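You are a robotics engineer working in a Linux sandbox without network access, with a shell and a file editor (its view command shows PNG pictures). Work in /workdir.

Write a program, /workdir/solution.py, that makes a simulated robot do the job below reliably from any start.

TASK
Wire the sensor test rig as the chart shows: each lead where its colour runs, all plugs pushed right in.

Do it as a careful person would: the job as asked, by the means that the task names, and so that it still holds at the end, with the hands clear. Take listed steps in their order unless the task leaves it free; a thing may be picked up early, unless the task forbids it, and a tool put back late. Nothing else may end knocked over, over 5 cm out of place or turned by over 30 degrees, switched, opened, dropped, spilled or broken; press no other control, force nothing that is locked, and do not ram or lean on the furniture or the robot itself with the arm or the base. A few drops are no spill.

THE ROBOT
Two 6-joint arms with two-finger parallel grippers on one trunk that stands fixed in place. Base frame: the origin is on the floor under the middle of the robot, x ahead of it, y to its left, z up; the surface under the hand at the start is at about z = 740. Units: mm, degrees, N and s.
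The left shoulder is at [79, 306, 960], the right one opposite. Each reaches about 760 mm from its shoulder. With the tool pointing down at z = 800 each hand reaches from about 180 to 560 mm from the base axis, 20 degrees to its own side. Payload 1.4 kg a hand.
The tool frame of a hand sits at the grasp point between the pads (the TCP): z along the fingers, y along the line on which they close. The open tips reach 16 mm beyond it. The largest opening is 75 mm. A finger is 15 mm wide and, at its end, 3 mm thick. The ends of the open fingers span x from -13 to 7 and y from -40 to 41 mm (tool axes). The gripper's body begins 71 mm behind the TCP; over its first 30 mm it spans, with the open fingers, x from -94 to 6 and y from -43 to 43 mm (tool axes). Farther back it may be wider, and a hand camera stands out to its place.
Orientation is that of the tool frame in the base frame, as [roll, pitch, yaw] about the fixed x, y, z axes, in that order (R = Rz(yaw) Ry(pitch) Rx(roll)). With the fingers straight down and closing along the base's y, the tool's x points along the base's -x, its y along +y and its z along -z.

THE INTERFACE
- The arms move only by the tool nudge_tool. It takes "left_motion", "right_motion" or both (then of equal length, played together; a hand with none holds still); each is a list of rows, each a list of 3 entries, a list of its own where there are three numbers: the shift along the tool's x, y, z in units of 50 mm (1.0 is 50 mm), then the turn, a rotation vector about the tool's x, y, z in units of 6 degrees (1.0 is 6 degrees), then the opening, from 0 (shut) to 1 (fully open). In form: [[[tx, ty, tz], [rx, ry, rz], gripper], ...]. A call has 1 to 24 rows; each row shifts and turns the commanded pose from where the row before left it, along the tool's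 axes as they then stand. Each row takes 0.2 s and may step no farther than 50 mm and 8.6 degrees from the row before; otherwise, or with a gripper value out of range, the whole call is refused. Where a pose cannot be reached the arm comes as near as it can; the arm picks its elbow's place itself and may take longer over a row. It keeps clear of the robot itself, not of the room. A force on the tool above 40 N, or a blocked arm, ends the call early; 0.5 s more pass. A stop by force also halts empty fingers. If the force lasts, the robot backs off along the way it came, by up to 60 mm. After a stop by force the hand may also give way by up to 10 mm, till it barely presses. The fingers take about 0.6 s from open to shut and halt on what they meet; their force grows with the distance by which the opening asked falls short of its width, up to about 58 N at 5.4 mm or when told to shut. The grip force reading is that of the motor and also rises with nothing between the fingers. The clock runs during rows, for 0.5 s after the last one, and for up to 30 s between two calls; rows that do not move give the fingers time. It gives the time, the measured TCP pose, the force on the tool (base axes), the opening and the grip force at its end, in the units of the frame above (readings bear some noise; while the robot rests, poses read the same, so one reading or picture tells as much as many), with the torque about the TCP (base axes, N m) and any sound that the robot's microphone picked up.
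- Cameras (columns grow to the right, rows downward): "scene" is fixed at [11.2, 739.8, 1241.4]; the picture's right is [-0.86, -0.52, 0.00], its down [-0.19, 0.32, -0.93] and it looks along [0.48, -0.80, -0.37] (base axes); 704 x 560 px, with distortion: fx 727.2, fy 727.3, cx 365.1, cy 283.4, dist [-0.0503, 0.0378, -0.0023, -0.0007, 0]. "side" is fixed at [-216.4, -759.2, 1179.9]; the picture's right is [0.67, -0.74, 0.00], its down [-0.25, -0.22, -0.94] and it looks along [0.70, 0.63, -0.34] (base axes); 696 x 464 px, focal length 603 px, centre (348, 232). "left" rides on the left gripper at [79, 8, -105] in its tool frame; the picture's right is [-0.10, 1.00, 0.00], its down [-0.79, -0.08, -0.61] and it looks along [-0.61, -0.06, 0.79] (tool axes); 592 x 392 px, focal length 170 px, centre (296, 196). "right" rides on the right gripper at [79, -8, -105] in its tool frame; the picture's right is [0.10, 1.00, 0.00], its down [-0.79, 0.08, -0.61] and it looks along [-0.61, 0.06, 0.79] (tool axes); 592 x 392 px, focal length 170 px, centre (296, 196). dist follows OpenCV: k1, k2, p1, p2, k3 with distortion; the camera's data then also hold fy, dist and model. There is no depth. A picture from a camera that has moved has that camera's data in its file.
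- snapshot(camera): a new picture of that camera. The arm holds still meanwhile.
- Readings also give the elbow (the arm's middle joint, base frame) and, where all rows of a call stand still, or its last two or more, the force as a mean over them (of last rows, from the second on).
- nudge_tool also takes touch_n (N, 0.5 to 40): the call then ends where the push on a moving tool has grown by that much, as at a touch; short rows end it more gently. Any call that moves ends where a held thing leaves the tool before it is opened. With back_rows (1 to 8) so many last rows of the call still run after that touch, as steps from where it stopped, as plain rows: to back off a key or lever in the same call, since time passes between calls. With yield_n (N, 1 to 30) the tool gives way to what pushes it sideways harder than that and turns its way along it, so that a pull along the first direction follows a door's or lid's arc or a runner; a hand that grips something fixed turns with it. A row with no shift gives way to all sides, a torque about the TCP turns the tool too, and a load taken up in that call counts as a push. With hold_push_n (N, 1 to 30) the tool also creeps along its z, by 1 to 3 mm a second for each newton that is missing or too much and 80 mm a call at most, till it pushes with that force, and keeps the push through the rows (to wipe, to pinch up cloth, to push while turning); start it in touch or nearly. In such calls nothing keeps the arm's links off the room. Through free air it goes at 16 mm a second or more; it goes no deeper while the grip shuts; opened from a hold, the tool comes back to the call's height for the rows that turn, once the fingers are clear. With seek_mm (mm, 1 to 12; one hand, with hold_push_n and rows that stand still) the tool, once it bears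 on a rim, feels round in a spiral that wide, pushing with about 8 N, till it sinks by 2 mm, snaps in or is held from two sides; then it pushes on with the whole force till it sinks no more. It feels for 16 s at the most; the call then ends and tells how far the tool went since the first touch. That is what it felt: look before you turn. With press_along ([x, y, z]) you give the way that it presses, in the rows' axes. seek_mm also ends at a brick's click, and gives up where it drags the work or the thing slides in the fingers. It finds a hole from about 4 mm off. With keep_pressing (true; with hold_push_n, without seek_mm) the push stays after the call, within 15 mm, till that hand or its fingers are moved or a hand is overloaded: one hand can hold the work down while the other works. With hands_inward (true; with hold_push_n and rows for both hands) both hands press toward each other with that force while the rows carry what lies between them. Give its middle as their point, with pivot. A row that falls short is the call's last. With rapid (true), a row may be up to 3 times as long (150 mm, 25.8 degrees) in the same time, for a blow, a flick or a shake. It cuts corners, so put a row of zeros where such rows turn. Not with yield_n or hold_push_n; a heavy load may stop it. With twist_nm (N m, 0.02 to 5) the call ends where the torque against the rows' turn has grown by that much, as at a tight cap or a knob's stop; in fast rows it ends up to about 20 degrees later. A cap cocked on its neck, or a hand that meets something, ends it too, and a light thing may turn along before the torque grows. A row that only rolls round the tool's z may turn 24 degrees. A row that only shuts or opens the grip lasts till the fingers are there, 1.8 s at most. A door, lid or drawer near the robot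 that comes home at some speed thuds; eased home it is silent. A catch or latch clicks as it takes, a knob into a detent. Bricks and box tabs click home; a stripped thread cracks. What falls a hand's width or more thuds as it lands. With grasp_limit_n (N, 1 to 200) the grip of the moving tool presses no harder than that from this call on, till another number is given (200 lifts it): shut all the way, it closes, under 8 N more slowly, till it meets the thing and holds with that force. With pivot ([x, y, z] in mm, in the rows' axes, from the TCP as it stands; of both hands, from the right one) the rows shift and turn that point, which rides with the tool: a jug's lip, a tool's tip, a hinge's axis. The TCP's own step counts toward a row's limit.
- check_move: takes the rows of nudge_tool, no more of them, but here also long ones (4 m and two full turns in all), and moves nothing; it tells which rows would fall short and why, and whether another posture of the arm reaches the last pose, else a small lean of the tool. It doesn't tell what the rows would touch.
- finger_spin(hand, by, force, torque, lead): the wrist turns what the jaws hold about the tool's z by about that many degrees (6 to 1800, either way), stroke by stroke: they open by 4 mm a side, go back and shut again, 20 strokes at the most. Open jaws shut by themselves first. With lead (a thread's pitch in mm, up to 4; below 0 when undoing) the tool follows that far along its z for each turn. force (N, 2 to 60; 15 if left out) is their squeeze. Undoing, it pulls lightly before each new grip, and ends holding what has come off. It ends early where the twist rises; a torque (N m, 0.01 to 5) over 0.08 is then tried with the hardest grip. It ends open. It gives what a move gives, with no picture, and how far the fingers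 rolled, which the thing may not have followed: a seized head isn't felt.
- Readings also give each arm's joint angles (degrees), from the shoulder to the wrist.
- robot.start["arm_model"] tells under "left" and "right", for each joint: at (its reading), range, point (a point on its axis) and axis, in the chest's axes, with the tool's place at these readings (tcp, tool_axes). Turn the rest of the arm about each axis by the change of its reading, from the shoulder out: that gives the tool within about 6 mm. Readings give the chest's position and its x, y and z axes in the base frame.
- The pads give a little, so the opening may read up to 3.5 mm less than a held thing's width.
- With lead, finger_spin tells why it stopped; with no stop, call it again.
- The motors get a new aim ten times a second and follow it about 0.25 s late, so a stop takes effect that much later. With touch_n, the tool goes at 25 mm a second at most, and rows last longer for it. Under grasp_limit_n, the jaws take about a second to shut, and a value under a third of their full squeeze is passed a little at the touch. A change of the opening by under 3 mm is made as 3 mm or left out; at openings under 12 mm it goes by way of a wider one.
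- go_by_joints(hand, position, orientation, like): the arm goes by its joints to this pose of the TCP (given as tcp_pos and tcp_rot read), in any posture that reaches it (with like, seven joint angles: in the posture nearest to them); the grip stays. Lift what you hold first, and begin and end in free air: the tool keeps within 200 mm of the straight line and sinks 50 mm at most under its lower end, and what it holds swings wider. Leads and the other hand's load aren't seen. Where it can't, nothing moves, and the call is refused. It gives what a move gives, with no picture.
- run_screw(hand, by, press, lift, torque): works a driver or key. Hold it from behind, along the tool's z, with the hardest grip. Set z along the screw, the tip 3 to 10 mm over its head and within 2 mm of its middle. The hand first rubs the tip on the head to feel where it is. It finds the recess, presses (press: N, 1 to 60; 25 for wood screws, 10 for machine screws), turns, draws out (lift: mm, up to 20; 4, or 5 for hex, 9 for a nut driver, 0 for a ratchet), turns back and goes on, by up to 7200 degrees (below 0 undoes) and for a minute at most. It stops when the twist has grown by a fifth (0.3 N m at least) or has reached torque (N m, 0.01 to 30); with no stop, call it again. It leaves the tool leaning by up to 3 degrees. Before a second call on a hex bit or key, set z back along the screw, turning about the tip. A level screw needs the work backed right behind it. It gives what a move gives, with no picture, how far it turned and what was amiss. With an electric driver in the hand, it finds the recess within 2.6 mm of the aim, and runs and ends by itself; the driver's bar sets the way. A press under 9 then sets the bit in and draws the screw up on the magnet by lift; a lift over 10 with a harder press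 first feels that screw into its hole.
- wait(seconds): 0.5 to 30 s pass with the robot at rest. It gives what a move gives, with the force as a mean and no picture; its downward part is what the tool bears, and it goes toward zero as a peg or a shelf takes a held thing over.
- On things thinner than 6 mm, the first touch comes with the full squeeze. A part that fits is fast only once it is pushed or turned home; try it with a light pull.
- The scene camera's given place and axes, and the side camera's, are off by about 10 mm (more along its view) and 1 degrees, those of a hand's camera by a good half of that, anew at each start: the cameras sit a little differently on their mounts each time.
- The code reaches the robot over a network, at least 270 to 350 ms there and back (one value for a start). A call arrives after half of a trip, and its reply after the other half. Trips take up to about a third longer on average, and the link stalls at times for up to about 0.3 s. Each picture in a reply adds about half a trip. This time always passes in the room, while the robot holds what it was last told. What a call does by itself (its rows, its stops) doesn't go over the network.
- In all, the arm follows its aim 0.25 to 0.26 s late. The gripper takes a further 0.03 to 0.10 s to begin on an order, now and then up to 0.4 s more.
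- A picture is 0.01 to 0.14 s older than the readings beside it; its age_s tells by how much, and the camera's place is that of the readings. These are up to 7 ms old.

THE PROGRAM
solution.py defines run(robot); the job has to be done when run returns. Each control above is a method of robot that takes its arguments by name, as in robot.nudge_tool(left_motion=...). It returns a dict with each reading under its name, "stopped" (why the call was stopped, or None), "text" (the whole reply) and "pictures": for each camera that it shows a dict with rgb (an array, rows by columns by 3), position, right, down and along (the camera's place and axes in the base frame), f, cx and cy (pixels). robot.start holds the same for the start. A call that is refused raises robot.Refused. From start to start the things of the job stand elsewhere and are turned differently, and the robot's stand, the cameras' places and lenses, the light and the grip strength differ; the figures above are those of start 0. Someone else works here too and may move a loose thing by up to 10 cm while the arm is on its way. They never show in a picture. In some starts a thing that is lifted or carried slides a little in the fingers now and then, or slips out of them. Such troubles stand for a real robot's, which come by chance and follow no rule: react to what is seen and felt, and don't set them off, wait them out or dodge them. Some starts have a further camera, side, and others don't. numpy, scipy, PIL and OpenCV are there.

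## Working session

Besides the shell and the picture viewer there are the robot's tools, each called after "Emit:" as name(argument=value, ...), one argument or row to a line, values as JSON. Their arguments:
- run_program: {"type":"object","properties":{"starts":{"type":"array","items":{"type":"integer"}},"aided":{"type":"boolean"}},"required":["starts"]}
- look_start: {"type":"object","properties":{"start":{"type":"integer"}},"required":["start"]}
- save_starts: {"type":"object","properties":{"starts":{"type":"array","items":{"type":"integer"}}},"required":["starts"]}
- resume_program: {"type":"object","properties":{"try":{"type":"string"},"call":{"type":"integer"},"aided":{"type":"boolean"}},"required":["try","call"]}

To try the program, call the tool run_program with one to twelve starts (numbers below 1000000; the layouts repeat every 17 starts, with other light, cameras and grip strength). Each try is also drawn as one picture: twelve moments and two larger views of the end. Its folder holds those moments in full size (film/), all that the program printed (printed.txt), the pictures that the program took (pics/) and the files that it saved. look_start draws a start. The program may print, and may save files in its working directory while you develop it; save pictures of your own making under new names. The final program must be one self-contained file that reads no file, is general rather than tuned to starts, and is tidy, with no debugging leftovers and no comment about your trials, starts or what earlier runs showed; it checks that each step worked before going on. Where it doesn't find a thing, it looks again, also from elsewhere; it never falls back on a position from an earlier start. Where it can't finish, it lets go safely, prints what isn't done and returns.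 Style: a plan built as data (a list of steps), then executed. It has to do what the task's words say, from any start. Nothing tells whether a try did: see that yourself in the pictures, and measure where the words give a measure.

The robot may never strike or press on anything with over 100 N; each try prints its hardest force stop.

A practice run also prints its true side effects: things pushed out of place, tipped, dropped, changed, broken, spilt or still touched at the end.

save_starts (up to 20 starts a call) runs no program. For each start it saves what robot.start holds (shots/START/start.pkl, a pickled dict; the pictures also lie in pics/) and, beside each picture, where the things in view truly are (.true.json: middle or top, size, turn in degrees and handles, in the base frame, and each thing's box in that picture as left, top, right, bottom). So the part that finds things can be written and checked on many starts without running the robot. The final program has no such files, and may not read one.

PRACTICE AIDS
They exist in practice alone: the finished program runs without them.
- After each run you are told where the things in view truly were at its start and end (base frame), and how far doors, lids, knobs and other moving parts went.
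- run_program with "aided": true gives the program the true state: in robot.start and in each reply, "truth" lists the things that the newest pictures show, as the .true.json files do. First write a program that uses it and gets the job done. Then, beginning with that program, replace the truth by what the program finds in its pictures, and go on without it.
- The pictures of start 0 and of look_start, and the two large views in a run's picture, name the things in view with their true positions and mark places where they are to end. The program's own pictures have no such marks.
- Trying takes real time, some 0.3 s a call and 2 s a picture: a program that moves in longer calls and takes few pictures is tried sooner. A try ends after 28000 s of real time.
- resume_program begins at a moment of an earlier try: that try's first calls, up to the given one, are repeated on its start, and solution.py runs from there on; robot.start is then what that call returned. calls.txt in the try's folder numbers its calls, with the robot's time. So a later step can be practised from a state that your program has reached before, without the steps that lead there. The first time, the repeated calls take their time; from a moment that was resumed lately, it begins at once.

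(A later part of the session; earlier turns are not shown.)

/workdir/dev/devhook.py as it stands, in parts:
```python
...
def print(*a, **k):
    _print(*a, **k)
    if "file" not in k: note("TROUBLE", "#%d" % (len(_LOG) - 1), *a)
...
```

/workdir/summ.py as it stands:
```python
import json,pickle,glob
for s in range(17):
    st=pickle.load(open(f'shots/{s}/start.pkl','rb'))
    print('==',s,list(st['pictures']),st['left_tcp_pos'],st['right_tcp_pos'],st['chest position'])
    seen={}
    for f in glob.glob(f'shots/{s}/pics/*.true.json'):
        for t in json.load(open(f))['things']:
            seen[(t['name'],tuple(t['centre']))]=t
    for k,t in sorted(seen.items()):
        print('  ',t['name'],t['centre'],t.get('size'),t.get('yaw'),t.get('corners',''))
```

Emit:
run_program(
  starts=[41,47,39,43,36,38,42,44,48,49,34,37],
  aided=false,
)

```text
start 41: the program ran to its end; ended at 385 s after 209 calls; force stops 0; side effects: none; picture: runs/014_start41/film.png
truly, at the start (base frame, mm): red test lead middle [282.0, 195.0, 754.0]; red test plug middle [427.0, 215.0, 757.0], turned 90.0 degrees; red test plug middle [427.0, 175.0, 757.0], turned 90.0 degrees; black test lead middle [282.0, 115.0, 754.0]; black test plug middle [427.0, 135.0, 757.0], turned 90.0 degrees; black test plug middle [427.0, 95.0, 757.0], turned 90.0 degrees; yellow test lead middle [283.0, -435.0, 754.0]; yellow test plug middle [428.0, -415.0, 757.0], turned 90.0 degrees; yellow test plug middle [428.0, -455.0, 757.0], turned 90.0 degrees; blue test lead middle [282.0, -515.0, 754.0]; blue test plug middle [428.0, -495.0, 757.0], turned 90.0 degrees; blue test plug middle [428.0, -535.0, 757.0], turned 90.0 degrees; sensor cradle middle [410.0, -305.0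, 800.0], turned -90.0 degrees
truly, at the end (base frame, mm): red test lead middle [216.0, -78.0, 765.0]; red test plug middle [350.0, -140.0, 783.0], turned 90.0 degrees; red test plug middle [349.0, -55.0, 783.0], turned 90.0 degrees; black test lead middle [248.0, -159.0, 763.0]; black test plug middle [349.0, -304.0, 783.0], turned 89.0 degrees; black test plug middle [349.0, -15.0, 783.0], turned 91.0 degrees; yellow test lead middle [214.0, -235.0, 762.0]; yellow test plug middle [349.0, -264.0, 783.0], turned 90.0 degrees; yellow test plug middle [350.0, -180.0, 783.0], turned 90.0 degrees; blue test lead middle [266.0, -160.0, 772.0]; blue test plug middle [349.0, -344.0, 783.0], turned 89.0 degrees; blue test plug middle [349.0, 25.0, 783.0], turned 91.0 degrees; sensor cradle middle [412.0, -305.0, 800.0], turned -90.0 degrees; current meter middle [412.0, -160.0, 793.0], turned -90.0 degrees; grey parts board middle [316.0, -160.0, 768.0], turned -90.0 degrees
trying again: the right hand doesn't get at the black plug

start 47: the program ran to its end; ended at 378 s after 205 calls; force stops 0; side effects: none; picture: runs/014_start47/film.png
truly, at the start (base frame, mm): red test lead middle [280.0, 230.0, 754.0]; red test plug middle [424.0, 251.0, 757.0], turned 90.0 degrees; red test plug middle [425.0, 211.0, 757.0], turned 90.0 degrees; black test lead middle [280.0, 150.0, 754.0]; black test plug middle [425.0, 171.0, 757.0], turned 90.0 degrees; black test plug middle [425.0, 131.0, 757.0], turned 90.0 degrees; yellow test lead middle [285.0, -400.0, 754.0]; yellow test plug middle [430.0, -379.0, 757.0], turned 90.0 degrees; yellow test plug middle [430.0, -419.0, 757.0], turned 90.0 degrees; blue test lead middle [285.0, -480.0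, 754.0]; blue test plug middle [430.0, -459.0, 757.0], turned 90.0 degrees; blue test plug middle [431.0, -499.0, 757.0], turned 90.0 degrees; current meter middle [410.0, -124.0, 793.0], turned -90.0 degrees; bench supply middle [409.0, 21.0, 793.0], turned -90.0 degrees; sensor cradle middle [411.0, -269.0, 800.0], turned -90.0 degrees; grey parts board middle [315.0, -125.0, 768.0], turned -90.0 degrees
truly, at the end (base frame, mm): red test lead middle [215.0, -43.0, 765.0]; red test plug middle [349.0, -104.0, 783.0], turned 90.0 degrees; red test plug middle [348.0, -20.0, 783.0], turned 90.0 degrees; black test lead middle [248.0, -125.0, 763.0]; black test plug middle [350.0, -269.0, 783.0], turned 90.0 degrees; black test plug middle [348.0, 20.0, 783.0], turned 91.0 degrees; yellow test lead middle [215.0, -201.0, 762.0]; yellow test plug middle [350.0, -229.0, 783.0], turned 90.0 degrees; yellow test plug middle [350.0, -145.0, 783.0], turned 91.0 degrees; blue test lead middle [264.0, -125.0, 773.0]; blue test plug middle [351.0, -309.0, 783.0], turned 89.0 degrees; blue test plug middle [348.0, 60.0, 783.0], turned 91.0 degrees; sensor cradle middle [413.0, -269.0, 800.0], turned -90.0 degrees; current meter middle [412.0, -124.0, 793.0], turned -90.0 degrees; grey parts board middle [316.0, -125.0, 768.0], turned -90.0 degrees

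start 39: the program ran to its end; ended at 367 s after 197 calls; force stops 0; side effects: none; picture: runs/014_start39/film.png
truly, at the start (base frame, mm): red test lead middle [275.0, 331.0, 754.0]; red test plug middle [420.0, 353.0, 757.0], turned 91.0 degrees; red test plug middle [421.0, 313.0, 757.0], turned 91.0 degrees; black test lead middle [277.0, 251.0, 754.0]; black test plug middle [421.0, 273.0, 757.0], turned 91.0 degrees; black test plug middle [422.0, 233.0, 757.0], turned 91.0 degrees; yellow test lead middle [286.0, -299.0, 754.0]; yellow test plug middle [431.0, -277.0, 757.0], turned 91.0 degrees; yellow test plug middle [432.0, -317.0, 757.0], turned 91.0 degrees; blue test lead middle [288.0, -379.0, 754.0]; blue test plug middle [432.0, -357.0, 757.0], turned 91.0 degrees; blue test plug middle [433.0, -397.0, 757.0], turned 91.0 degrees; bench supply middle [407.0, 123.0, 793.0], turned -89.0 degrees; current meter middle [409.0, -22.0, 793.0], turned -89.0 degrees; sensor cradle middle [412.0, -167.0, 800.0], turned -89.0 degrees; grey parts board middle [314.0, -24.0, 768.0], turned -89.0 degrees
truly, at the end (base frame, mm): red test lead middle [213.0, 57.0, 765.0]; red test plug middle [348.0, -3.0, 783.0], turned 91.0 degrees; red test plug middle [346.0, 82.0, 783.0], turned 91.0 degrees; black test lead middle [248.0, -25.0, 764.0]; black test plug middle [351.0, -167.0, 783.0], turned 90.0 degrees; black test plug middle [345.0, 121.0, 783.0], turned 92.0 degrees; yellow test lead middle [212.0, -87.0, 762.0]; yellow test plug middle [350.0, -128.0, 783.0], turned 91.0 degrees; yellow test plug middle [349.0, -43.0, 783.0], turned 91.0 degrees; blue test lead middle [256.0, -26.0, 773.0]; blue test plug middle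 [351.0, -208.0, 783.0], turned 91.0 degrees; blue test plug middle [345.0, 161.0, 783.0], turned 92.0 degrees; sensor cradle middle [413.0, -167.0, 800.0], turned -89.0 degrees; bench supply middle [408.0, 123.0, 793.0], turned -89.0 degrees

start 43: the program ran to its end; ended at 389 s after 209 calls; force stops 0; side effects: none; picture: runs/014_start43/film.png
truly, at the start (base frame, mm): red test lead middle [282.0, 245.0, 754.0]; red test plug middle [427.0, 265.0, 757.0], turned 90.0 degrees; red test plug middle [427.0, 225.0, 757.0], turned 90.0 degrees; black test lead middle [282.0, 165.0, 754.0]; black test plug middle [427.0, 185.0, 757.0], turned 90.0 degrees; black test plug middle [427.0, 145.0, 757.0], turned 90.0 degrees; yellow test lead middle [283.0, -385.0, 754.0]; yellow test plug middle [428.0, -365.0, 757.0], turned 90.0 degrees; yellow test plug middle [428.0, -405.0, 757.0], turned 90.0 degrees; blue test lead middle [282.0, -465.0, 754.0]; blue test plug middle [428.0, -445.0, 757.0], turned 90.0 degrees; blue test plug middle [428.0, -485.0, 757.0], turned 90.0 degrees; current meter middle [410.0, -110.0, 793.0], turned -90.0 degrees; bench supply middle [410.0, 35.0, 793.0], turned -90.0 degrees; sensor cradle middle [410.0, -255.0, 800.0], turned -90.0 degrees; grey parts board middle [315.0, -110.0, 768.0], turned -90.0 degrees
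truly, at the end (base frame, mm): red test lead middle [216.0, -26.0, 765.0]; red test plug middle [349.0, -90.0, 783.0], turned 90.0 degrees; red test plug middle [349.0, -5.0, 783.0], turned 90.0 degrees; black test lead middle [248.0, -109.0, 763.0]; black test plug middle [349.0, -254.0, 783.0], turned 89.0 degrees; black test plug middle [349.0, 35.0, 783.0], turned 91.0 degrees; yellow test lead middle [212.0, -178.0, 762.0]; yellow test plug middle [349.0, -214.0, 783.0], turned 90.0 degrees; yellow test plug middle [349.0, -130.0, 783.0], turned 90.0 degrees; blue test lead middle [265.0, -110.0, 773.0]; blue test plug middle [349.0, -294.0, 783.0], turned 89.0 degrees; blue test plug middle [349.0, 75.0, 783.0], turned 91.0 degrees; sensor cradle middle [412.0, -255.0, 800.0], turned -90.0 degrees; current meter middle [412.0, -110.0, 793.0], turned -90.0 degrees; grey parts board middle [316.0, -110.0, 768.0], turned -90.0 degrees
trying again: the right hand doesn't get at the black plug

start 36: the program ran to its end; ended at 367 s after 198 calls; force stops 0; side effects: none; picture: runs/014_start36/film.png
truly, at the start (base frame, mm): red test lead middle [332.0, 345.0, 754.0]; red test plug middle [477.0, 365.0, 757.0], turned 90.0 degrees; red test plug middle [477.0, 325.0, 757.0], turned 90.0 degrees; black test lead middle [332.0, 265.0, 754.0]; black test plug middle [477.0, 285.0, 757.0], turned 90.0 degrees; black test plug middle [477.0, 245.0, 757.0], turned 90.0 degrees; yellow test lead middle [333.0, -285.0, 754.0]; yellow test plug middle [478.0, -265.0, 757.0], turned 90.0 degrees; yellow test plug middle [478.0, -305.0, 757.0], turned 90.0 degrees; blue test lead middle [332.0, -365.0, 754.0]; blue test plug middle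 [478.0, -345.0, 757.0], turned 90.0 degrees; blue test plug middle [478.0, -385.0, 757.0], turned 90.0 degrees; sensor cradle middle [460.0, -155.0, 800.0], turned -90.0 degrees; current meter middle [460.0, -10.0, 793.0], turned -90.0 degrees; grey parts board middle [365.0, -10.0, 768.0], turned -90.0 degrees; bench supply middle [460.0, 135.0, 793.0], turned -90.0 degrees
truly, at the end (base frame, mm): red test lead middle [265.0, 71.0, 765.0]; red test plug middle [399.0, 10.0, 783.0], turned 90.0 degrees; red test plug middle [399.0, 95.0, 783.0], turned 90.0 degrees; black test lead middle [298.0, -9.0, 763.0]; black test plug middle [399.0, -154.0, 783.0], turned 89.0 degrees; black test plug middle [399.0, 135.0, 783.0], turned 91.0 degrees; yellow test lead middle [269.0, -34.0, 768.0]; yellow test plug middle [399.0, -114.0, 783.0], turned 89.0 degrees; yellow test plug middle [399.0, -30.0, 783.0], turned 90.0 degrees; blue test lead middle [308.0, -13.0, 772.0]; blue test plug middle [399.0, -194.0, 783.0], turned 90.0 degrees; blue test plug middle [399.0, 175.0, 783.0], turned 91.0 degrees; sensor cradle middle [462.0, -155.0, 800.0], turned -90.0 degrees; bench supply middle [462.0, 135.0, 793.0], turned -90.0 degrees

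start 38: the program ran to its end; ended at 369 s after 200 calls; force stops 0; side effects: none; picture: runs/014_start38/film.png
truly, at the start (base frame, mm): red test lead middle [333.0, 262.0, 754.0]; red test plug middle [478.0, 282.0, 757.0], turned 90.0 degrees; red test plug middle [478.0, 242.0, 757.0], turned 90.0 degrees; black test lead middle [333.0, 182.0, 754.0]; black test plug middle [478.0, 202.0, 757.0], turned 90.0 degrees; black test plug middle [478.0, 162.0, 757.0], turned 90.0 degrees; yellow test lead middle [334.0, -368.0, 754.0]; yellow test plug middle [479.0, -348.0, 757.0], turned 90.0 degrees; yellow test plug middle [479.0, -388.0, 757.0], turned 90.0 degrees; blue test lead middle [334.0, -448.0, 754.0]; blue test plug middle [479.0, -428.0, 757.0], turned 90.0 degrees; blue test plug middle [479.0, -468.0, 757.0], turned 90.0 degrees; sensor cradle middle [461.0, -238.0, 800.0], turned -90.0 degrees; bench supply middle [461.0, 52.0, 793.0], turned -90.0 degrees; current meter middle [461.0, -93.0, 793.0], turned -90.0 degrees; grey parts board middle [366.0, -93.0, 768.0], turned -90.0 degrees
truly, at the end (base frame, mm): red test lead middle [267.0, -12.0, 765.0]; red test plug middle [400.0, -73.0, 783.0], turned 90.0 degrees; red test plug middle [400.0, 12.0, 783.0], turned 90.0 degrees; black test lead middle [300.0, -93.0, 763.0]; black test plug middle [401.0, -237.0, 783.0], turned 89.0 degrees; black test plug middle [400.0, 52.0, 783.0], turned 91.0 degrees; yellow test lead middle [266.0, -171.0, 762.0]; yellow test plug middle [401.0, -198.0, 783.0], turned 90.0 degrees; yellow test plug middle [400.0, -113.0, 783.0], turned 90.0 degrees; blue test lead middle [316.0, -94.0, 773.0]; blue test plug middle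 [401.0, -277.0, 783.0], turned 89.0 degrees; blue test plug middle [400.0, 92.0, 783.0], turned 91.0 degrees; sensor cradle middle [463.0, -238.0, 800.0], turned -90.0 degrees; grey parts board middle [367.0, -93.0, 768.0], turned -90.0 degrees; current meter middle [463.0, -93.0, 793.0], turned -90.0 degrees

start 42: the program ran to its end; ended at 371 s after 199 calls; force stops 0; side effects: none; picture: runs/014_start42/film.png
truly, at the start (base frame, mm): red test lead middle [425.0, 281.0, 754.0]; red test plug middle [570.0, 303.0, 757.0], turned 91.0 degrees; red test plug middle [570.0, 263.0, 757.0], turned 91.0 degrees; black test lead middle [426.0, 201.0, 754.0]; black test plug middle [571.0, 223.0, 757.0], turned 91.0 degrees; black test plug middle [572.0, 183.0, 757.0], turned 91.0 degrees; yellow test lead middle [436.0, -349.0, 754.0]; yellow test plug middle [580.0, -327.0, 757.0], turned 91.0 degrees; yellow test plug middle [581.0, -367.0, 757.0], turned 91.0 degrees; blue test lead middle [437.0, -429.0, 754.0]; blue test plug middle [582.0, -407.0, 757.0], turned 91.0 degrees; blue test plug middle [582.0, -447.0, 757.0], turned 91.0 degrees; grey parts board middle [464.0, -73.0, 768.0], turned -89.0 degrees; sensor cradle middle [561.0, -217.0, 800.0], turned -89.0 degrees; current meter middle [559.0, -72.0, 793.0], turned -89.0 degrees; bench supply middle [556.0, 73.0, 793.0], turned -89.0 degrees
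truly, at the end (base frame, mm): red test lead middle [362.0, 6.0, 765.0]; red test plug middle [497.0, -53.0, 783.0], turned 91.0 degrees; red test plug middle [496.0, 32.0, 783.0], turned 91.0 degrees; black test lead middle [397.0, -75.0, 763.0]; black test plug middle [500.0, -217.0, 783.0], turned 90.0 degrees; black test plug middle [495.0, 72.0, 783.0], turned 92.0 degrees; yellow test lead middle [361.0, -136.0, 762.0]; yellow test plug middle [499.0, -177.0, 783.0], turned 91.0 degrees; yellow test plug middle [498.0, -93.0, 783.0], turned 91.0 degrees; blue test lead middle [406.0, -75.0, 772.0]; blue test plug middle [501.0, -257.0, 783.0], turned 90.0 degrees; blue test plug middle [495.0, 112.0, 783.0], turned 91.0 degrees; sensor cradle middle [563.0, -216.0, 800.0], turned -89.0 degrees

start 44: the program ran to its end; ended at 427 s after 224 calls; force stops 0; side effects: none; picture: runs/014_start44/film.png
truly, at the start (base frame, mm): red test lead middle [333.0, 195.0, 754.0]; red test plug middle [477.0, 215.0, 757.0], turned 90.0 degrees; red test plug middle [477.0, 175.0, 757.0], turned 90.0 degrees; black test lead middle [333.0, 115.0, 754.0]; black test plug middle [477.0, 135.0, 757.0], turned 90.0 degrees; black test plug middle [477.0, 95.0, 757.0], turned 90.0 degrees; yellow test lead middle [332.0, -435.0, 754.0]; yellow test plug middle [477.0, -415.0, 757.0], turned 90.0 degrees; yellow test plug middle [477.0, -455.0, 757.0], turned 90.0 degrees; blue test lead middle [332.0, -515.0, 754.0]; blue test plug middle [477.0, -495.0, 757.0], turned 90.0 degrees; blue test plug middle [477.0, -535.0, 757.0], turned 90.0 degrees; sensor cradle middle [460.0, -305.0, 800.0], turned -90.0 degrees; current meter middle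 [460.0, -160.0, 793.0], turned -90.0 degrees; grey parts board middle [365.0, -160.0, 768.0], turned -90.0 degrees; bench supply middle [460.0, -15.0, 793.0], turned -90.0 degrees
truly, at the end (base frame, mm): red test lead middle [265.0, -82.0, 765.0]; red test plug middle [399.0, -140.0, 783.0], turned 90.0 degrees; red test plug middle [399.0, -55.0, 783.0], turned 90.0 degrees; black test lead middle [298.0, -159.0, 763.0]; black test plug middle [399.0, -304.0, 783.0], turned 89.0 degrees; black test plug middle [399.0, -15.0, 783.0], turned 91.0 degrees; yellow test lead middle [263.0, -232.0, 762.0]; yellow test plug middle [399.0, -265.0, 783.0], turned 90.0 degrees; yellow test plug middle [399.0, -180.0, 783.0], turned 90.0 degrees; blue test lead middle [315.0, -160.0, 773.0]; blue test plug middle [399.0, -344.0, 783.0], turned 89.0 degrees; blue test plug middle [399.0, 25.0, 783.0], turned 90.0 degrees; sensor cradle middle [462.0, -305.0, 800.0], turned -90.0 degrees; grey parts board middle [366.0, -160.0, 768.0], turned -90.0 degrees; current meter middle [462.0, -160.0, 793.0], turned -90.0 degrees

start 48: the program ran to its end; ended at 371 s after 195 calls; force stops 0; side effects: none; picture: runs/014_start48/film.png
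truly, at the start (base frame, mm): red test lead middle [338.0, 202.0, 754.0]; red test plug middle [482.0, 222.0, 757.0], turned 90.0 degrees; red test plug middle [482.0, 181.0, 757.0], turned 90.0 degrees; black test lead middle [337.0, 122.0, 754.0]; black test plug middle [482.0, 142.0, 757.0], turned 90.0 degrees; black test plug middle [482.0, 101.0, 757.0], turned 90.0 degrees; yellow test lead middle [337.0, -428.0, 754.0]; yellow test plug middle [482.0, -408.0, 757.0], turned 90.0 degrees; yellow test plug middle [482.0, -449.0, 757.0], turned 90.0 degrees; blue test lead middle [337.0, -508.0, 754.0]; blue test plug middle [482.0, -488.0, 757.0], turned 90.0 degrees; blue test plug middle [482.0, -529.0, 757.0], turned 90.0 degrees; sensor cradle middle [465.0, -298.0, 800.0], turned -90.0 degrees
truly, at the end (base frame, mm): red test lead middle [269.0, -75.0, 765.0]; red test plug middle [404.0, -133.0, 783.0], turned 90.0 degrees; red test plug middle [404.0, -49.0, 783.0], turned 90.0 degrees; black test lead middle [304.0, -153.0, 763.0]; black test plug middle [404.0, -298.0, 783.0], turned 89.0 degrees; black test plug middle [404.0, -9.0, 783.0], turned 90.0 degrees; yellow test lead middle [269.0, -229.0, 762.0]; yellow test plug middle [404.0, -258.0, 783.0], turned 90.0 degrees; yellow test plug middle [404.0, -174.0, 783.0], turned 90.0 degrees; blue test lead middle [319.0, -154.0, 773.0]; blue test plug middle [404.0, -338.0, 783.0], turned 89.0 degrees; blue test plug middle [404.0, 31.0, 783.0], turned 91.0 degrees; sensor cradle middle [466.0, -298.0, 800.0], turned -90.0 degrees; grey parts board middle [371.0, -153.0, 768.0], turned -90.0 degrees; current meter middle [467.0, -154.0, 793.0], turned -90.0 degrees

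start 49: the program ran to its end; ended at 365 s after 198 calls; force stops 0; side effects: none; picture: runs/014_start49/film.png
truly, at the start (base frame, mm): red test lead middle [329.0, 281.0, 754.0]; red test plug middle [474.0, 303.0, 757.0], turned 91.0 degrees; red test plug middle [475.0, 263.0, 757.0], turned 91.0 degrees; black test lead middle [331.0, 201.0, 754.0]; black test plug middle [475.0, 223.0, 757.0], turned 91.0 degrees; black test plug middle [476.0, 183.0, 757.0], turned 91.0 degrees; yellow test lead middle [339.0, -349.0, 754.0]; yellow test plug middle [483.0, -327.0, 757.0], turned 91.0 degrees; yellow test plug middle [484.0, -367.0, 757.0], turned 91.0 degrees; blue test lead middle [340.0, -429.0, 754.0]; blue test plug middle [485.0, -407.0, 757.0], turned 91.0 degrees; blue test plug middle [485.0, -447.0, 757.0], turned 91.0 degrees; bench supply middle [460.0, 73.0, 793.0], turned -89.0 degrees; grey parts board middle [367.0, -74.0, 768.0], turned -89.0 degrees; current meter middle [462.0, -72.0, 793.0], turned -89.0 degrees; sensor cradle middle [464.0, -217.0, 800.0], turned -89.0 degrees
truly, at the end (base frame, mm): red test lead middle [266.0, 7.0, 765.0]; red test plug middle [401.0, -53.0, 783.0], turned 90.0 degrees; red test plug middle [400.0, 32.0, 783.0], turned 91.0 degrees; black test lead middle [301.0, -74.0, 763.0]; black test plug middle [403.0, -217.0, 783.0], turned 90.0 degrees; black test plug middle [399.0, 72.0, 783.0], turned 92.0 degrees; yellow test lead middle [268.0, -152.0, 762.0]; yellow test plug middle [403.0, -177.0, 783.0], turned 91.0 degrees; yellow test plug middle [402.0, -93.0, 783.0], turned 91.0 degrees; blue test lead middle [317.0, -75.0, 773.0]; blue test plug middle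 [404.0, -257.0, 783.0], turned 90.0 degrees; blue test plug middle [399.0, 112.0, 783.0], turned 92.0 degrees; sensor cradle middle [466.0, -217.0, 800.0], turned -89.0 degrees; grey parts board middle [368.0, -74.0, 768.0], turned -89.0 degrees; current meter middle [464.0, -72.0, 793.0], turned -89.0 degrees; bench supply middle [462.0, 73.0, 793.0], turned -89.0 degrees

start 34: the program ran to its end; ended at 362 s after 200 calls; force stops 0; side effects: none; picture: runs/014_start34/film.png
truly, at the start (base frame, mm): red test lead middle [333.0, 195.0, 754.0]; red test plug middle [477.0, 215.0, 757.0], turned 90.0 degrees; red test plug middle [477.0, 175.0, 757.0], turned 90.0 degrees; black test lead middle [333.0, 115.0, 754.0]; black test plug middle [477.0, 135.0, 757.0], turned 90.0 degrees; black test plug middle [477.0, 95.0, 757.0], turned 90.0 degrees; yellow test lead middle [332.0, -435.0, 754.0]; yellow test plug middle [477.0, -415.0, 757.0], turned 90.0 degrees; yellow test plug middle [477.0, -455.0, 757.0], turned 90.0 degrees; blue test lead middle [332.0, -515.0, 754.0]; blue test plug middle [477.0, -495.0, 757.0], turned 90.0 degrees; blue test plug middle [477.0, -535.0, 757.0], turned 90.0 degrees; sensor cradle middle [460.0, -305.0, 800.0], turned -90.0 degrees; current meter middle [460.0, -160.0, 793.0], turned -90.0 degrees; grey parts board middle [365.0, -160.0, 768.0], turned -90.0 degrees; bench supply middle [460.0, -15.0, 793.0], turned -90.0 degrees
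truly, at the end (base frame, mm): red test lead middle [265.0, -80.0, 765.0]; red test plug middle [399.0, -140.0, 783.0], turned 90.0 degrees; red test plug middle [399.0, -55.0, 783.0], turned 90.0 degrees; black test lead middle [298.0, -159.0, 763.0]; black test plug middle [399.0, -304.0, 783.0], turned 89.0 degrees; black test plug middle [399.0, -15.0, 783.0], turned 91.0 degrees; yellow test lead middle [265.0, -239.0, 762.0]; yellow test plug middle [399.0, -264.0, 783.0], turned 90.0 degrees; yellow test plug middle [399.0, -180.0, 783.0], turned 90.0 degrees; blue test lead middle [314.0, -160.0, 773.0]; blue test plug middle [399.0, -344.0, 783.0], turned 89.0 degrees; blue test plug middle [399.0, 25.0, 783.0], turned 91.0 degrees; sensor cradle middle [462.0, -305.0, 800.0], turned -90.0 degrees; grey parts board middle [366.0, -160.0, 768.0], turned -90.0 degrees; current meter middle [462.0, -160.0, 793.0], turned -90.0 degrees

start 37: the program ran to its end; ended at 373 s after 197 calls; force stops 0; side effects: none; picture: runs/014_start37/film.png
truly, at the start (base frame, mm): red test lead middle [382.0, 395.0, 754.0]; red test plug middle [527.0, 415.0, 757.0], turned 90.0 degrees; red test plug middle [527.0, 375.0, 757.0], turned 90.0 degrees; black test lead middle [382.0, 315.0, 754.0]; black test plug middle [527.0, 335.0, 757.0], turned 90.0 degrees; black test plug middle [527.0, 295.0, 757.0], turned 90.0 degrees; yellow test lead middle [383.0, -235.0, 754.0]; yellow test plug middle [528.0, -215.0, 757.0], turned 90.0 degrees; yellow test plug middle [528.0, -255.0, 757.0], turned 90.0 degrees; blue test lead middle [382.0, -315.0, 754.0]; blue test plug middle [528.0, -295.0, 757.0], turned 90.0 degrees; blue test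 plug middle [528.0, -335.0, 757.0], turned 90.0 degrees; bench supply middle [510.0, 185.0, 793.0], turned -90.0 degrees; grey parts board middle [415.0, 40.0, 768.0], turned -90.0 degrees; current meter middle [510.0, 40.0, 793.0], turned -90.0 degrees; sensor cradle middle [510.0, -105.0, 800.0], turned -90.0 degrees
truly, at the end (base frame, mm): red test lead middle [316.0, 125.0, 765.0]; red test plug middle [449.0, 60.0, 783.0], turned 90.0 degrees; red test plug middle [449.0, 145.0, 783.0], turned 90.0 degrees; black test lead middle [348.0, 41.0, 763.0]; black test plug middle [449.0, -104.0, 783.0], turned 89.0 degrees; black test plug middle [449.0, 185.0, 783.0], turned 91.0 degrees; yellow test lead middle [313.0, -33.0, 763.0]; yellow test plug middle [449.0, -64.0, 783.0], turned 90.0 degrees; yellow test plug middle [449.0, 20.0, 783.0], turned 90.0 degrees; blue test lead middle [370.0, 41.0, 774.0]; blue test plug middle [449.0, -144.0, 783.0], turned 89.0 degrees; blue test plug middle [449.0, 225.0, 783.0], turned 90.0 degrees; bench supply middle [512.0, 185.0, 793.0], turned -90.0 degrees; sensor cradle middle [512.0, -105.0, 800.0], turned -90.0 degrees
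```

```bash
cd /workdir/dev; python3 summ.py 014; grep -h "nose" ../runs/014_start*/notes.txt | sed 's/.*nose //' | awk '{print $1}' | python3 -c "
import sys,numpy as np
v=[l.strip() for l in sys.stdin];n=[float(x) for x in v if x!='None'];print(len(v),len(n),np.percentile(n,[0,2,10,50,90,98,100]).round(1))"
```

```text
== 34 L0 | L31 f11 | R37 f8 | R31 f9 | R31 f9 | R31 f9 | R31 f12 | L31 f12 | L31 f12r-6  gaps inf -1.5 -1 -1.5 -1.5 -1.5 -0 -1 -1.5 -0 -1.5
== 36 L2 | L31 f11 | L31 f13r-12 | R31 f10 | R31 f10 | R31 f10 | R31 f13r12 | L31 f11 | L31 f11  gaps -1.5 -1 -1 0 -1 -1 0.5 -1
== 37 L3 | L31 f10 | L31 f11r-6 | R31 f11 | R31 f11 | R31 f11 | R37 f13r35 | L31 seek#155 f10 | L31 f10  gaps -1.5 -1 -1.5 0.5 -1 -1 -0 -1
== 38 L4 | L31 f9 | L37 f11r-35 | R31 f11 | R31 f10 | R31 f9 | R31 f10 | L31 f10 | L31 seek#175 lost#175 f12  gaps inf -1.5 -1 inf -1 -1 -2 -1.5 -1 0.5 -1 -2 0.5 -1.5
== 39 L5 | L21 f10 | L21 f10r-12 | R26 f8 | R21 f10 | R26 f10 | R21 f12r6 | L21 f9 | L21 f8  gaps -2 -1 -1 0.5 -1 -1.5 -0 -1
== 41 L7 | L21 f11 | R21 | R26 f9r6 | R21 f10 | R21 f10 | R26 f2 NO f10 | R26 f10 | L21 f11 | L21 f11r-6  gaps -1.5 -1.5 -1.5 -0.5 -1 -1.5 -0 -1
      TROUBLE #40 trying again: the right hand doesn't get at the black plug
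      #60 nudge_tool {} stopped: None | right hand out of reach, approached as far as the arm can: row 1 (row 1: the arm would meet the robot's body; short 
== 42 L8 | L31 f9 | L37 f12r-35 | R31 f7 | R31 f12 | R31 f10 | R31 f12r12 | L31 f10 | L31 f10r-6  gaps -2 -1 -1 -0 -1 -2 -0 -1
== 43 L9 | L21 f12 | R21 | R21 f9 | R21 f9 | R21 f10 | R21 f8 | R21 f11 | L21 f10 | L21 f12  gaps -1.5 -1.5 -1 -0.5 -1 -1 -0 -1
      TROUBLE #39 trying again: the right hand doesn't get at the black plug
== 44 L10 | L31 f11 | R37 seek#40 seek#42 lost#42 seek#52 lost#52 f11 NO RETAKEN | R31 f10 NO RETAKEN | R31 f12 | R31 f10 | R31 f11 | L31 f11 | L31 f12r-6  gaps 4 6 -2 -1.5 -1 -0 -1.5 -1.5 0.5 -1.5
== 47 L13 | L21 f12 | R21 f2 NO f10 | R21 f10 | R21 f11 | R21 f10 | R21 f11 | L21 f10 | L21 f10  gaps -1.5 -1.5 -1 -0 -1 -1 -0 -1
== 48 L14 | L31 f10 | L37 f13r-35 | R31 f10 | R31 f11 | R31 f11 | R31 f11 | L31 f11 | L31 f11r-6  gaps -1.5 -1 -1 -0 -1 -2 0.5 -1
== 49 L15 | L31 f10 | L37 f12r-24 | R31 f10 | R31 f11 | R31 f11 | R31 f12 | L31 f11 | L31 f11  gaps -2 -1.5 -1.5 -0 -1 -2 -0.5 -1
288 126 [-1.9 -1.6 -1.  -0.3  0.8  3.3  6.3]
```

View /workdir/runs/014_start44/film.png

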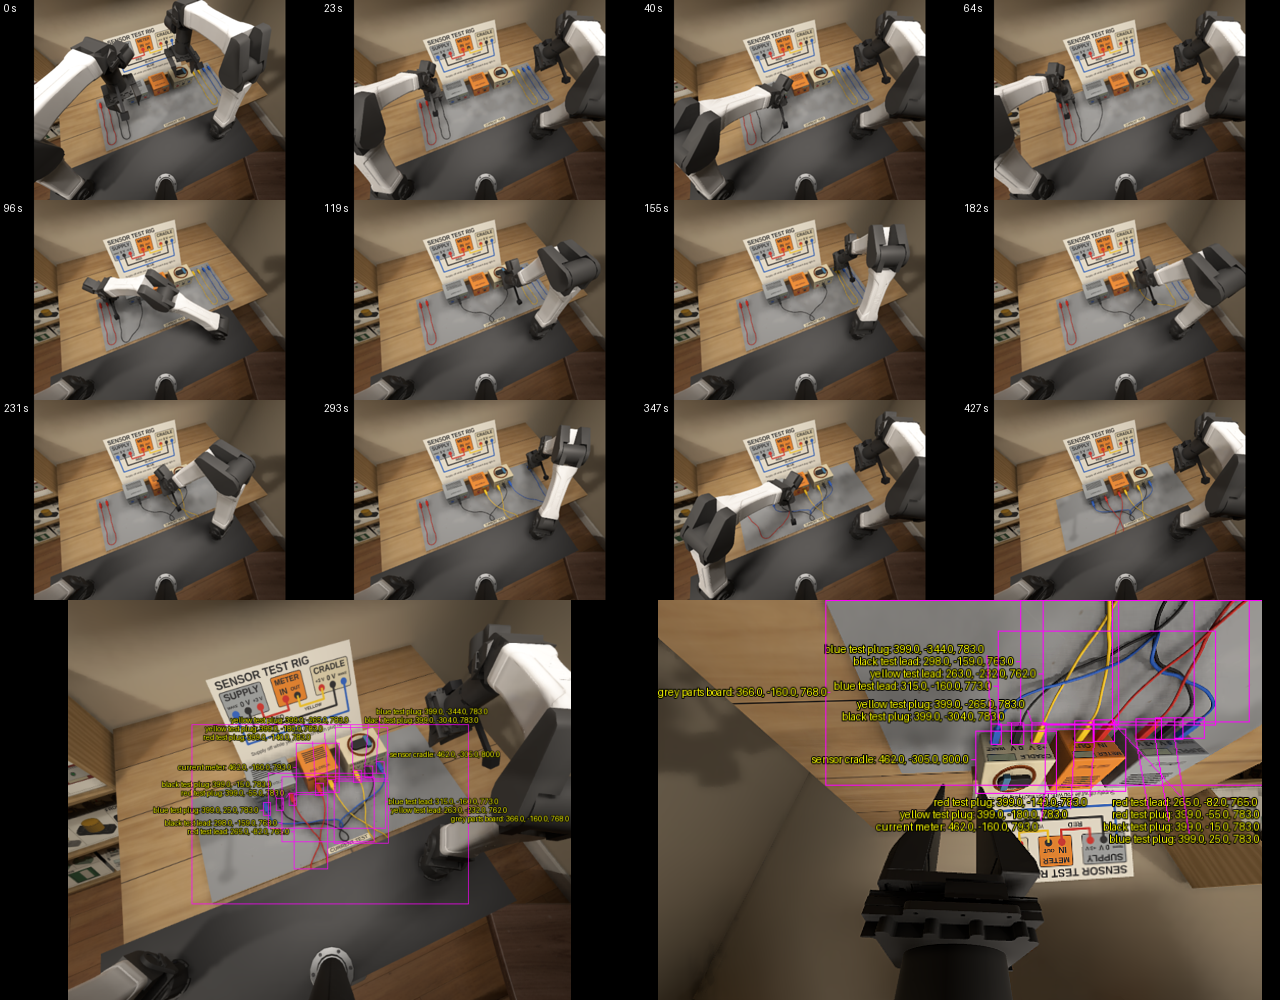

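```bash
cd /workdir/runs; grep -E "nose -?[2-9]\." 014_start*/notes.txt | cut -c1-130; echo; grep -E "^ *#(5[5-9]|6[0-6]) " 014_start41/notes.txt | cut -c1-420; echo; grep -E "^#(3[5-9]|4[0-3]|5[0-9]) " 014_start44/notes.txt | cut -c1-140
```

```text
014_start34/notes.txt:#179 look left  0.86 98 [-2.1 1.1 -3.0] [0.2 -0.2 -0.2] nose 3.14
014_start38/notes.txt:#177 look left  0.84 90 [-1.1 -0.1 -1.7] [0.1 -0.4 -0.1] nose 4.39
014_start42/notes.txt:#50 look left  0.77 90 [0.1 0.9 -0.1] [0.0 -0.0 0.0] nose 6.27
014_start44/notes.txt:#55 look right  0.86 147 [-0.4 1.1 1.1] [-0.2 -0.3 -0.3] nose 3.47

#55   go right 1 [-0.9 290.8 53.8] err [-1.3 -2.1 -9.1] 0.9 F [-0.7 -1.9 -3.9] w 12.2 
#56 look right  0.62 26 [0.7 -1.2 0.1] [-0.1 0.1 0.0] nose -1.28
#56 picked [-14.3 0.0 10.5]
#57   go right 2 [-110.2 -146.1 88.3] err [5.6 -0.6 4.4] 1.8 F [0.5 2.1 -1.1] w 12.2 
#58 look right  0.88 150 [0.6 1.8 2.9] [-0.3 -0.2 0.1] nose None
#59   go right 1 [-108.9 -145.8 42.3] err [-3.2 -0.1 0.4] 1.3 F [-0.4 1.4 2.7] w 12.2 
   #60 nudge_tool {} stopped: None | right hand out of reach, approached as far as the arm can: row 1 (row 1: the arm would meet the robot's body; short by 5.0 mm and 2.0 degrees) head pan, tilt: [-18.2, 61.6]
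#60   approach -6 [0.0 0.0] [-15.8 -1.9 -0.8] [0.1 1.0 -0.3] F [0.3 1.1 0.9] w 12.2
#61 look right  0.86 137 [-0.7 1.1 -1.3] [-0.1 0.2 0.2] nose None
#62   approach -6 [0.0 0.0] [-1.1 0.3 -3.1] [0.2 -0.8 0.4] F [-3.3 -1.0 0.7] w 11.9
#63   approach 1 [0.0 0.0] [0.3 0.8 -0.6] [0.4 -0.1 0.1] F [-3.8 -1.3 1.4] w 11.9
#64 FEEL ('cradle', '0V') [9.4 0.7 0.6] [0.2 -0.6 -0.3] F [-11.3 -0.6 0.4] w 11.9 elbow 147 roll 6
#65   press 21 [13.8 0.1 0.6] [0.1 -0.0 -0.4] F [-3.5 0.5 1.8] w 11.9 snap
#65 HOME ('cradle', '0V') clock 119.3

#35   go left 3 [-31.8 293.0 89.0] err [0.9 -1.0 4.0] 0.5 F [-6.8 2.4 0.1] w 28.9 
#36 look left  0.89 72 [0.7 0.1 0.7] [-0.1 0.1 0.4] 
#36 FIND black [('[12.5 295.5]', 0)] true []
#36 CHOOSE right tilt 37 True cpu 0.4
#37   go left 1 [-51.5 293.8 158.2] err [-0.4 0.7 -1.8] 0.7 F [2.9 -1.1 -1.9] w 28.9 
#39   go right 3 [1.1 293.6 48.4] err [1.6 -0.4 -0.5] 0.6 F [-7.3 -9.9 0.7] w 29.2 
#40 SEEK
#40 look right  0.49 24 [0.8 -1.1 -7.1] [-0.2 -0.4 0.3] 
#41   go right 1 [-36.0 292.9 68.4] err [-4.5 -1.2 -9.5] 1.8 F [7.5 11.3 -1.0] w 29.2 
#42 SEEK
#42 look right lost 0.37 30 [-0.2 0.2 0.2] [-0.0 0.1 -0.0] 
#43   go right 1 [-25.3 332.1 92.2] err [1.2 3.1 14.3] 1.4 F [-7.0 -13.4 0.4] w 29.2 
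#51   go right 1 [4.2 288.9 48.2] err [-3.3 -5.8 -14.7] 1.8 F [4.5 4.7 -1.4] w 11.7 
#52 SEEK
#52 look right lost 0.45 21 [0.1 0.3 0.6] [0.0 -0.0 -0.1] nose -0.99
#52 picked [-5.9 0.0 12.2]
#54   go right 2 [-104.4 -143.2 90.6] err [3.6 2.0 4.9] 0.9 F [3.1 1.6 0.0] w 11.7 
#55 look right  0.86 147 [-0.4 1.1 1.1] [-0.2 -0.3 -0.3] nose 3.47
#56   go right 1 [-97.7 -145.1 43.0] err [0.3 0.1 -0.7] 0.3 F [-2.3 -0.8 0.1] w 11.7 
#57   approach -6 [0.0 0.0] [-7.5 -1.0 -1.0] [0.1 0.4 -0.1] F [-3.7 -1.3 -2.5] w 11.7
#58 look right  0.84 141 [-1.0 0.1 0.7] [0.0 0.2 0.1] nose None
#59   approach -6 [0.0 0.0] [-6.9 -0.2 0.2] [-0.1 -0.1 0.0] F [-3.5 -1.4 0.8] w 11.7
```

```bash
cd /workdir/dev; cat show.py; grep -E "^#(17[3-9]) " ../runs/014_start38/notes.txt | cut -c1-140;  grep -E "^#(15[3-7]) " ../runs/014_start37/notes.txt | cut -c1-140
```

```text
import pickle,sys
from prog import *
def load(run):
    return pickle.load(open('../runs/%s/log.pkl'%run,'rb'))
def sheet(L,ids,out='../pics/z.png',cols=2,scale=1.0):
    ims=[]
    for i in ids:
        while L[i][0]!='snapshot': i+=1
        im=list(L[i][2]['pictures'].values())[0]['rgb'][:,:,::-1].copy()
        im=cv2.resize(im,None,fx=scale,fy=scale,interpolation=cv2.INTER_CUBIC)
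        cv2.putText(im,str(i),(5,20),0,0.7,(0,255,0),2);ims.append(im)
    while len(ims)%cols: ims.append(ims[0]*0)
    cv2.imwrite(out,np.vstack([np.hstack(ims[k:k+cols]) for k in range(0,len(ims),cols)]))
if __name__=='__main__':
    sheet(load(sys.argv[1]),[int(a) for a in sys.argv[2:]])
#174   go left 1 [0.8 371.7 56.7] err [-2.1 0.6 -5.1] 0.7 F [-0.9 -0.5 -3.3] w 12.1 
#175 SEEK
#175 look left lost 0.33 5 [-0.0 0.1 -0.0] [0.0 -0.0 -0.0] nose -1.16
#175 picked [-10.8 0.0 9.1]
#176   go left 2 [-111.5 20.4 88.1] err [-0.5 1.4 5.4] 0.6 F [-3.6 8.6 0.0] w 12.1 
#177 look left  0.84 90 [-1.1 -0.1 -1.7] [0.1 -0.4 -0.1] nose 4.39
#178   go left 1 [-100.8 18.4 41.4] err [0.1 -0.8 0.8] 0.4 F [-0.6 0.6 1.3] w 12.1 
#179   approach -6 [0.0 0.0] [-6.0 -0.2 -0.1] [0.3 -0.2 0.3] F [-3.6 4.7 1.1] w 12.1
#154   go left 1 [-0.3 334.1 54.5] err [-4.3 -0.9 -7.3] 1.2 F [-0.9 -1.3 -3.6] w 12.1 
#155 SEEK
#155 look left  0.49 13 [0.6 0.0 0.8] [0.0 -0.1 -0.0] nose -1.92
#155 picked [-9.8 0.0 9.8]
#156   go left 2 [-108.2 105.4 86.5] err [1.6 -0.3 3.3] 0.6 F [-6.4 4.8 -0.5] w 12.1 
#157 look left  0.85 92 [-0.8 0.9 0.2] [0.1 -0.2 -0.1] nose None
```

```bash
cd /workdir/dev; grep -E "^#(4[3-9]|5[0-1]) " ../runs/014_start44/notes.txt | cut -c1-140; grep -c . ../runs/014_start44/notes.txt; sed -n '/^#43 /,/^#51 /p' ../runs/014_start44/notes.txt | cut -c1-160 | head -30; python3 show.py 014_start44 40 42 44 52
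```

```text
#43   go right 1 [-25.3 332.1 92.2] err [1.2 3.1 14.3] 1.4 F [-7.0 -13.4 0.4] w 29.2 
#44 look right  0.65 37 [-1.2 -0.9 -2.4] [-0.3 0.5 0.2] 
#45   go right 1 [8.6 290.5 39.2] err [1.2 -4.2 -3.7] 0.7 F [6.0 8.9 -0.8] w 29.2 
#46   go right 1 [4.9 295.4 29.6] err [-2.6 0.7 -2.3] 0.4 F [-2.5 -3.1 2.1] w 29.2 
#47   go right 1 [6.3 295.9 31.1] err [-1.2 1.1 -0.8] 0.2 F [-3.0 -2.9 -0.4] w 29.2 
#48   go right 1 [8.2 295.8 23.4] err [0.7 1.1 3.5] 0.5 F [0.1 0.5 1.5] w 29.2 
#49   go right 1 [8.7 294.6 17.8] err [1.3 -0.2 -0.1] 0.2 F [-7.1 -9.6 1.5] w 29.2 
#51   go right 1 [4.2 288.9 48.2] err [-3.3 -5.8 -14.7] 1.8 F [4.5 4.7 -1.4] w 11.7 
265
#43   go right 1 [-25.3 332.1 92.2] err [1.2 3.1 14.3] 1.4 F [-7.0 -13.4 0.4] w 29.2 
#44 look right  0.65 37 [-1.2 -0.9 -2.4] [-0.3 0.5 0.2] 
     plugs black [('0.69', '[16.5 296.0]', -1), ('0.41', '[-2.0 367.0]', 179)]
#45   go right 1 [8.6 290.5 39.2] err [1.2 -4.2 -3.7] 0.7 F [6.0 8.9 -0.8] w 29.2 
#46   go right 1 [4.9 295.4 29.6] err [-2.6 0.7 -2.3] 0.4 F [-2.5 -3.1 2.1] w 29.2 
#47   go right 1 [6.3 295.9 31.1] err [-1.2 1.1 -0.8] 0.2 F [-3.0 -2.9 -0.4] w 29.2 
#48   go right 1 [8.2 295.8 23.4] err [0.7 1.1 3.5] 0.5 F [0.1 0.5 1.5] w 29.2 
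#49   go right 1 [8.7 294.6 17.8] err [1.3 -0.2 -0.1] 0.2 F [-7.1 -9.6 1.5] w 29.2 
#51   go right 1 [4.2 288.9 48.2] err [-3.3 -5.8 -14.7] 1.8 F [4.5 4.7 -1.4] w 11.7 
```

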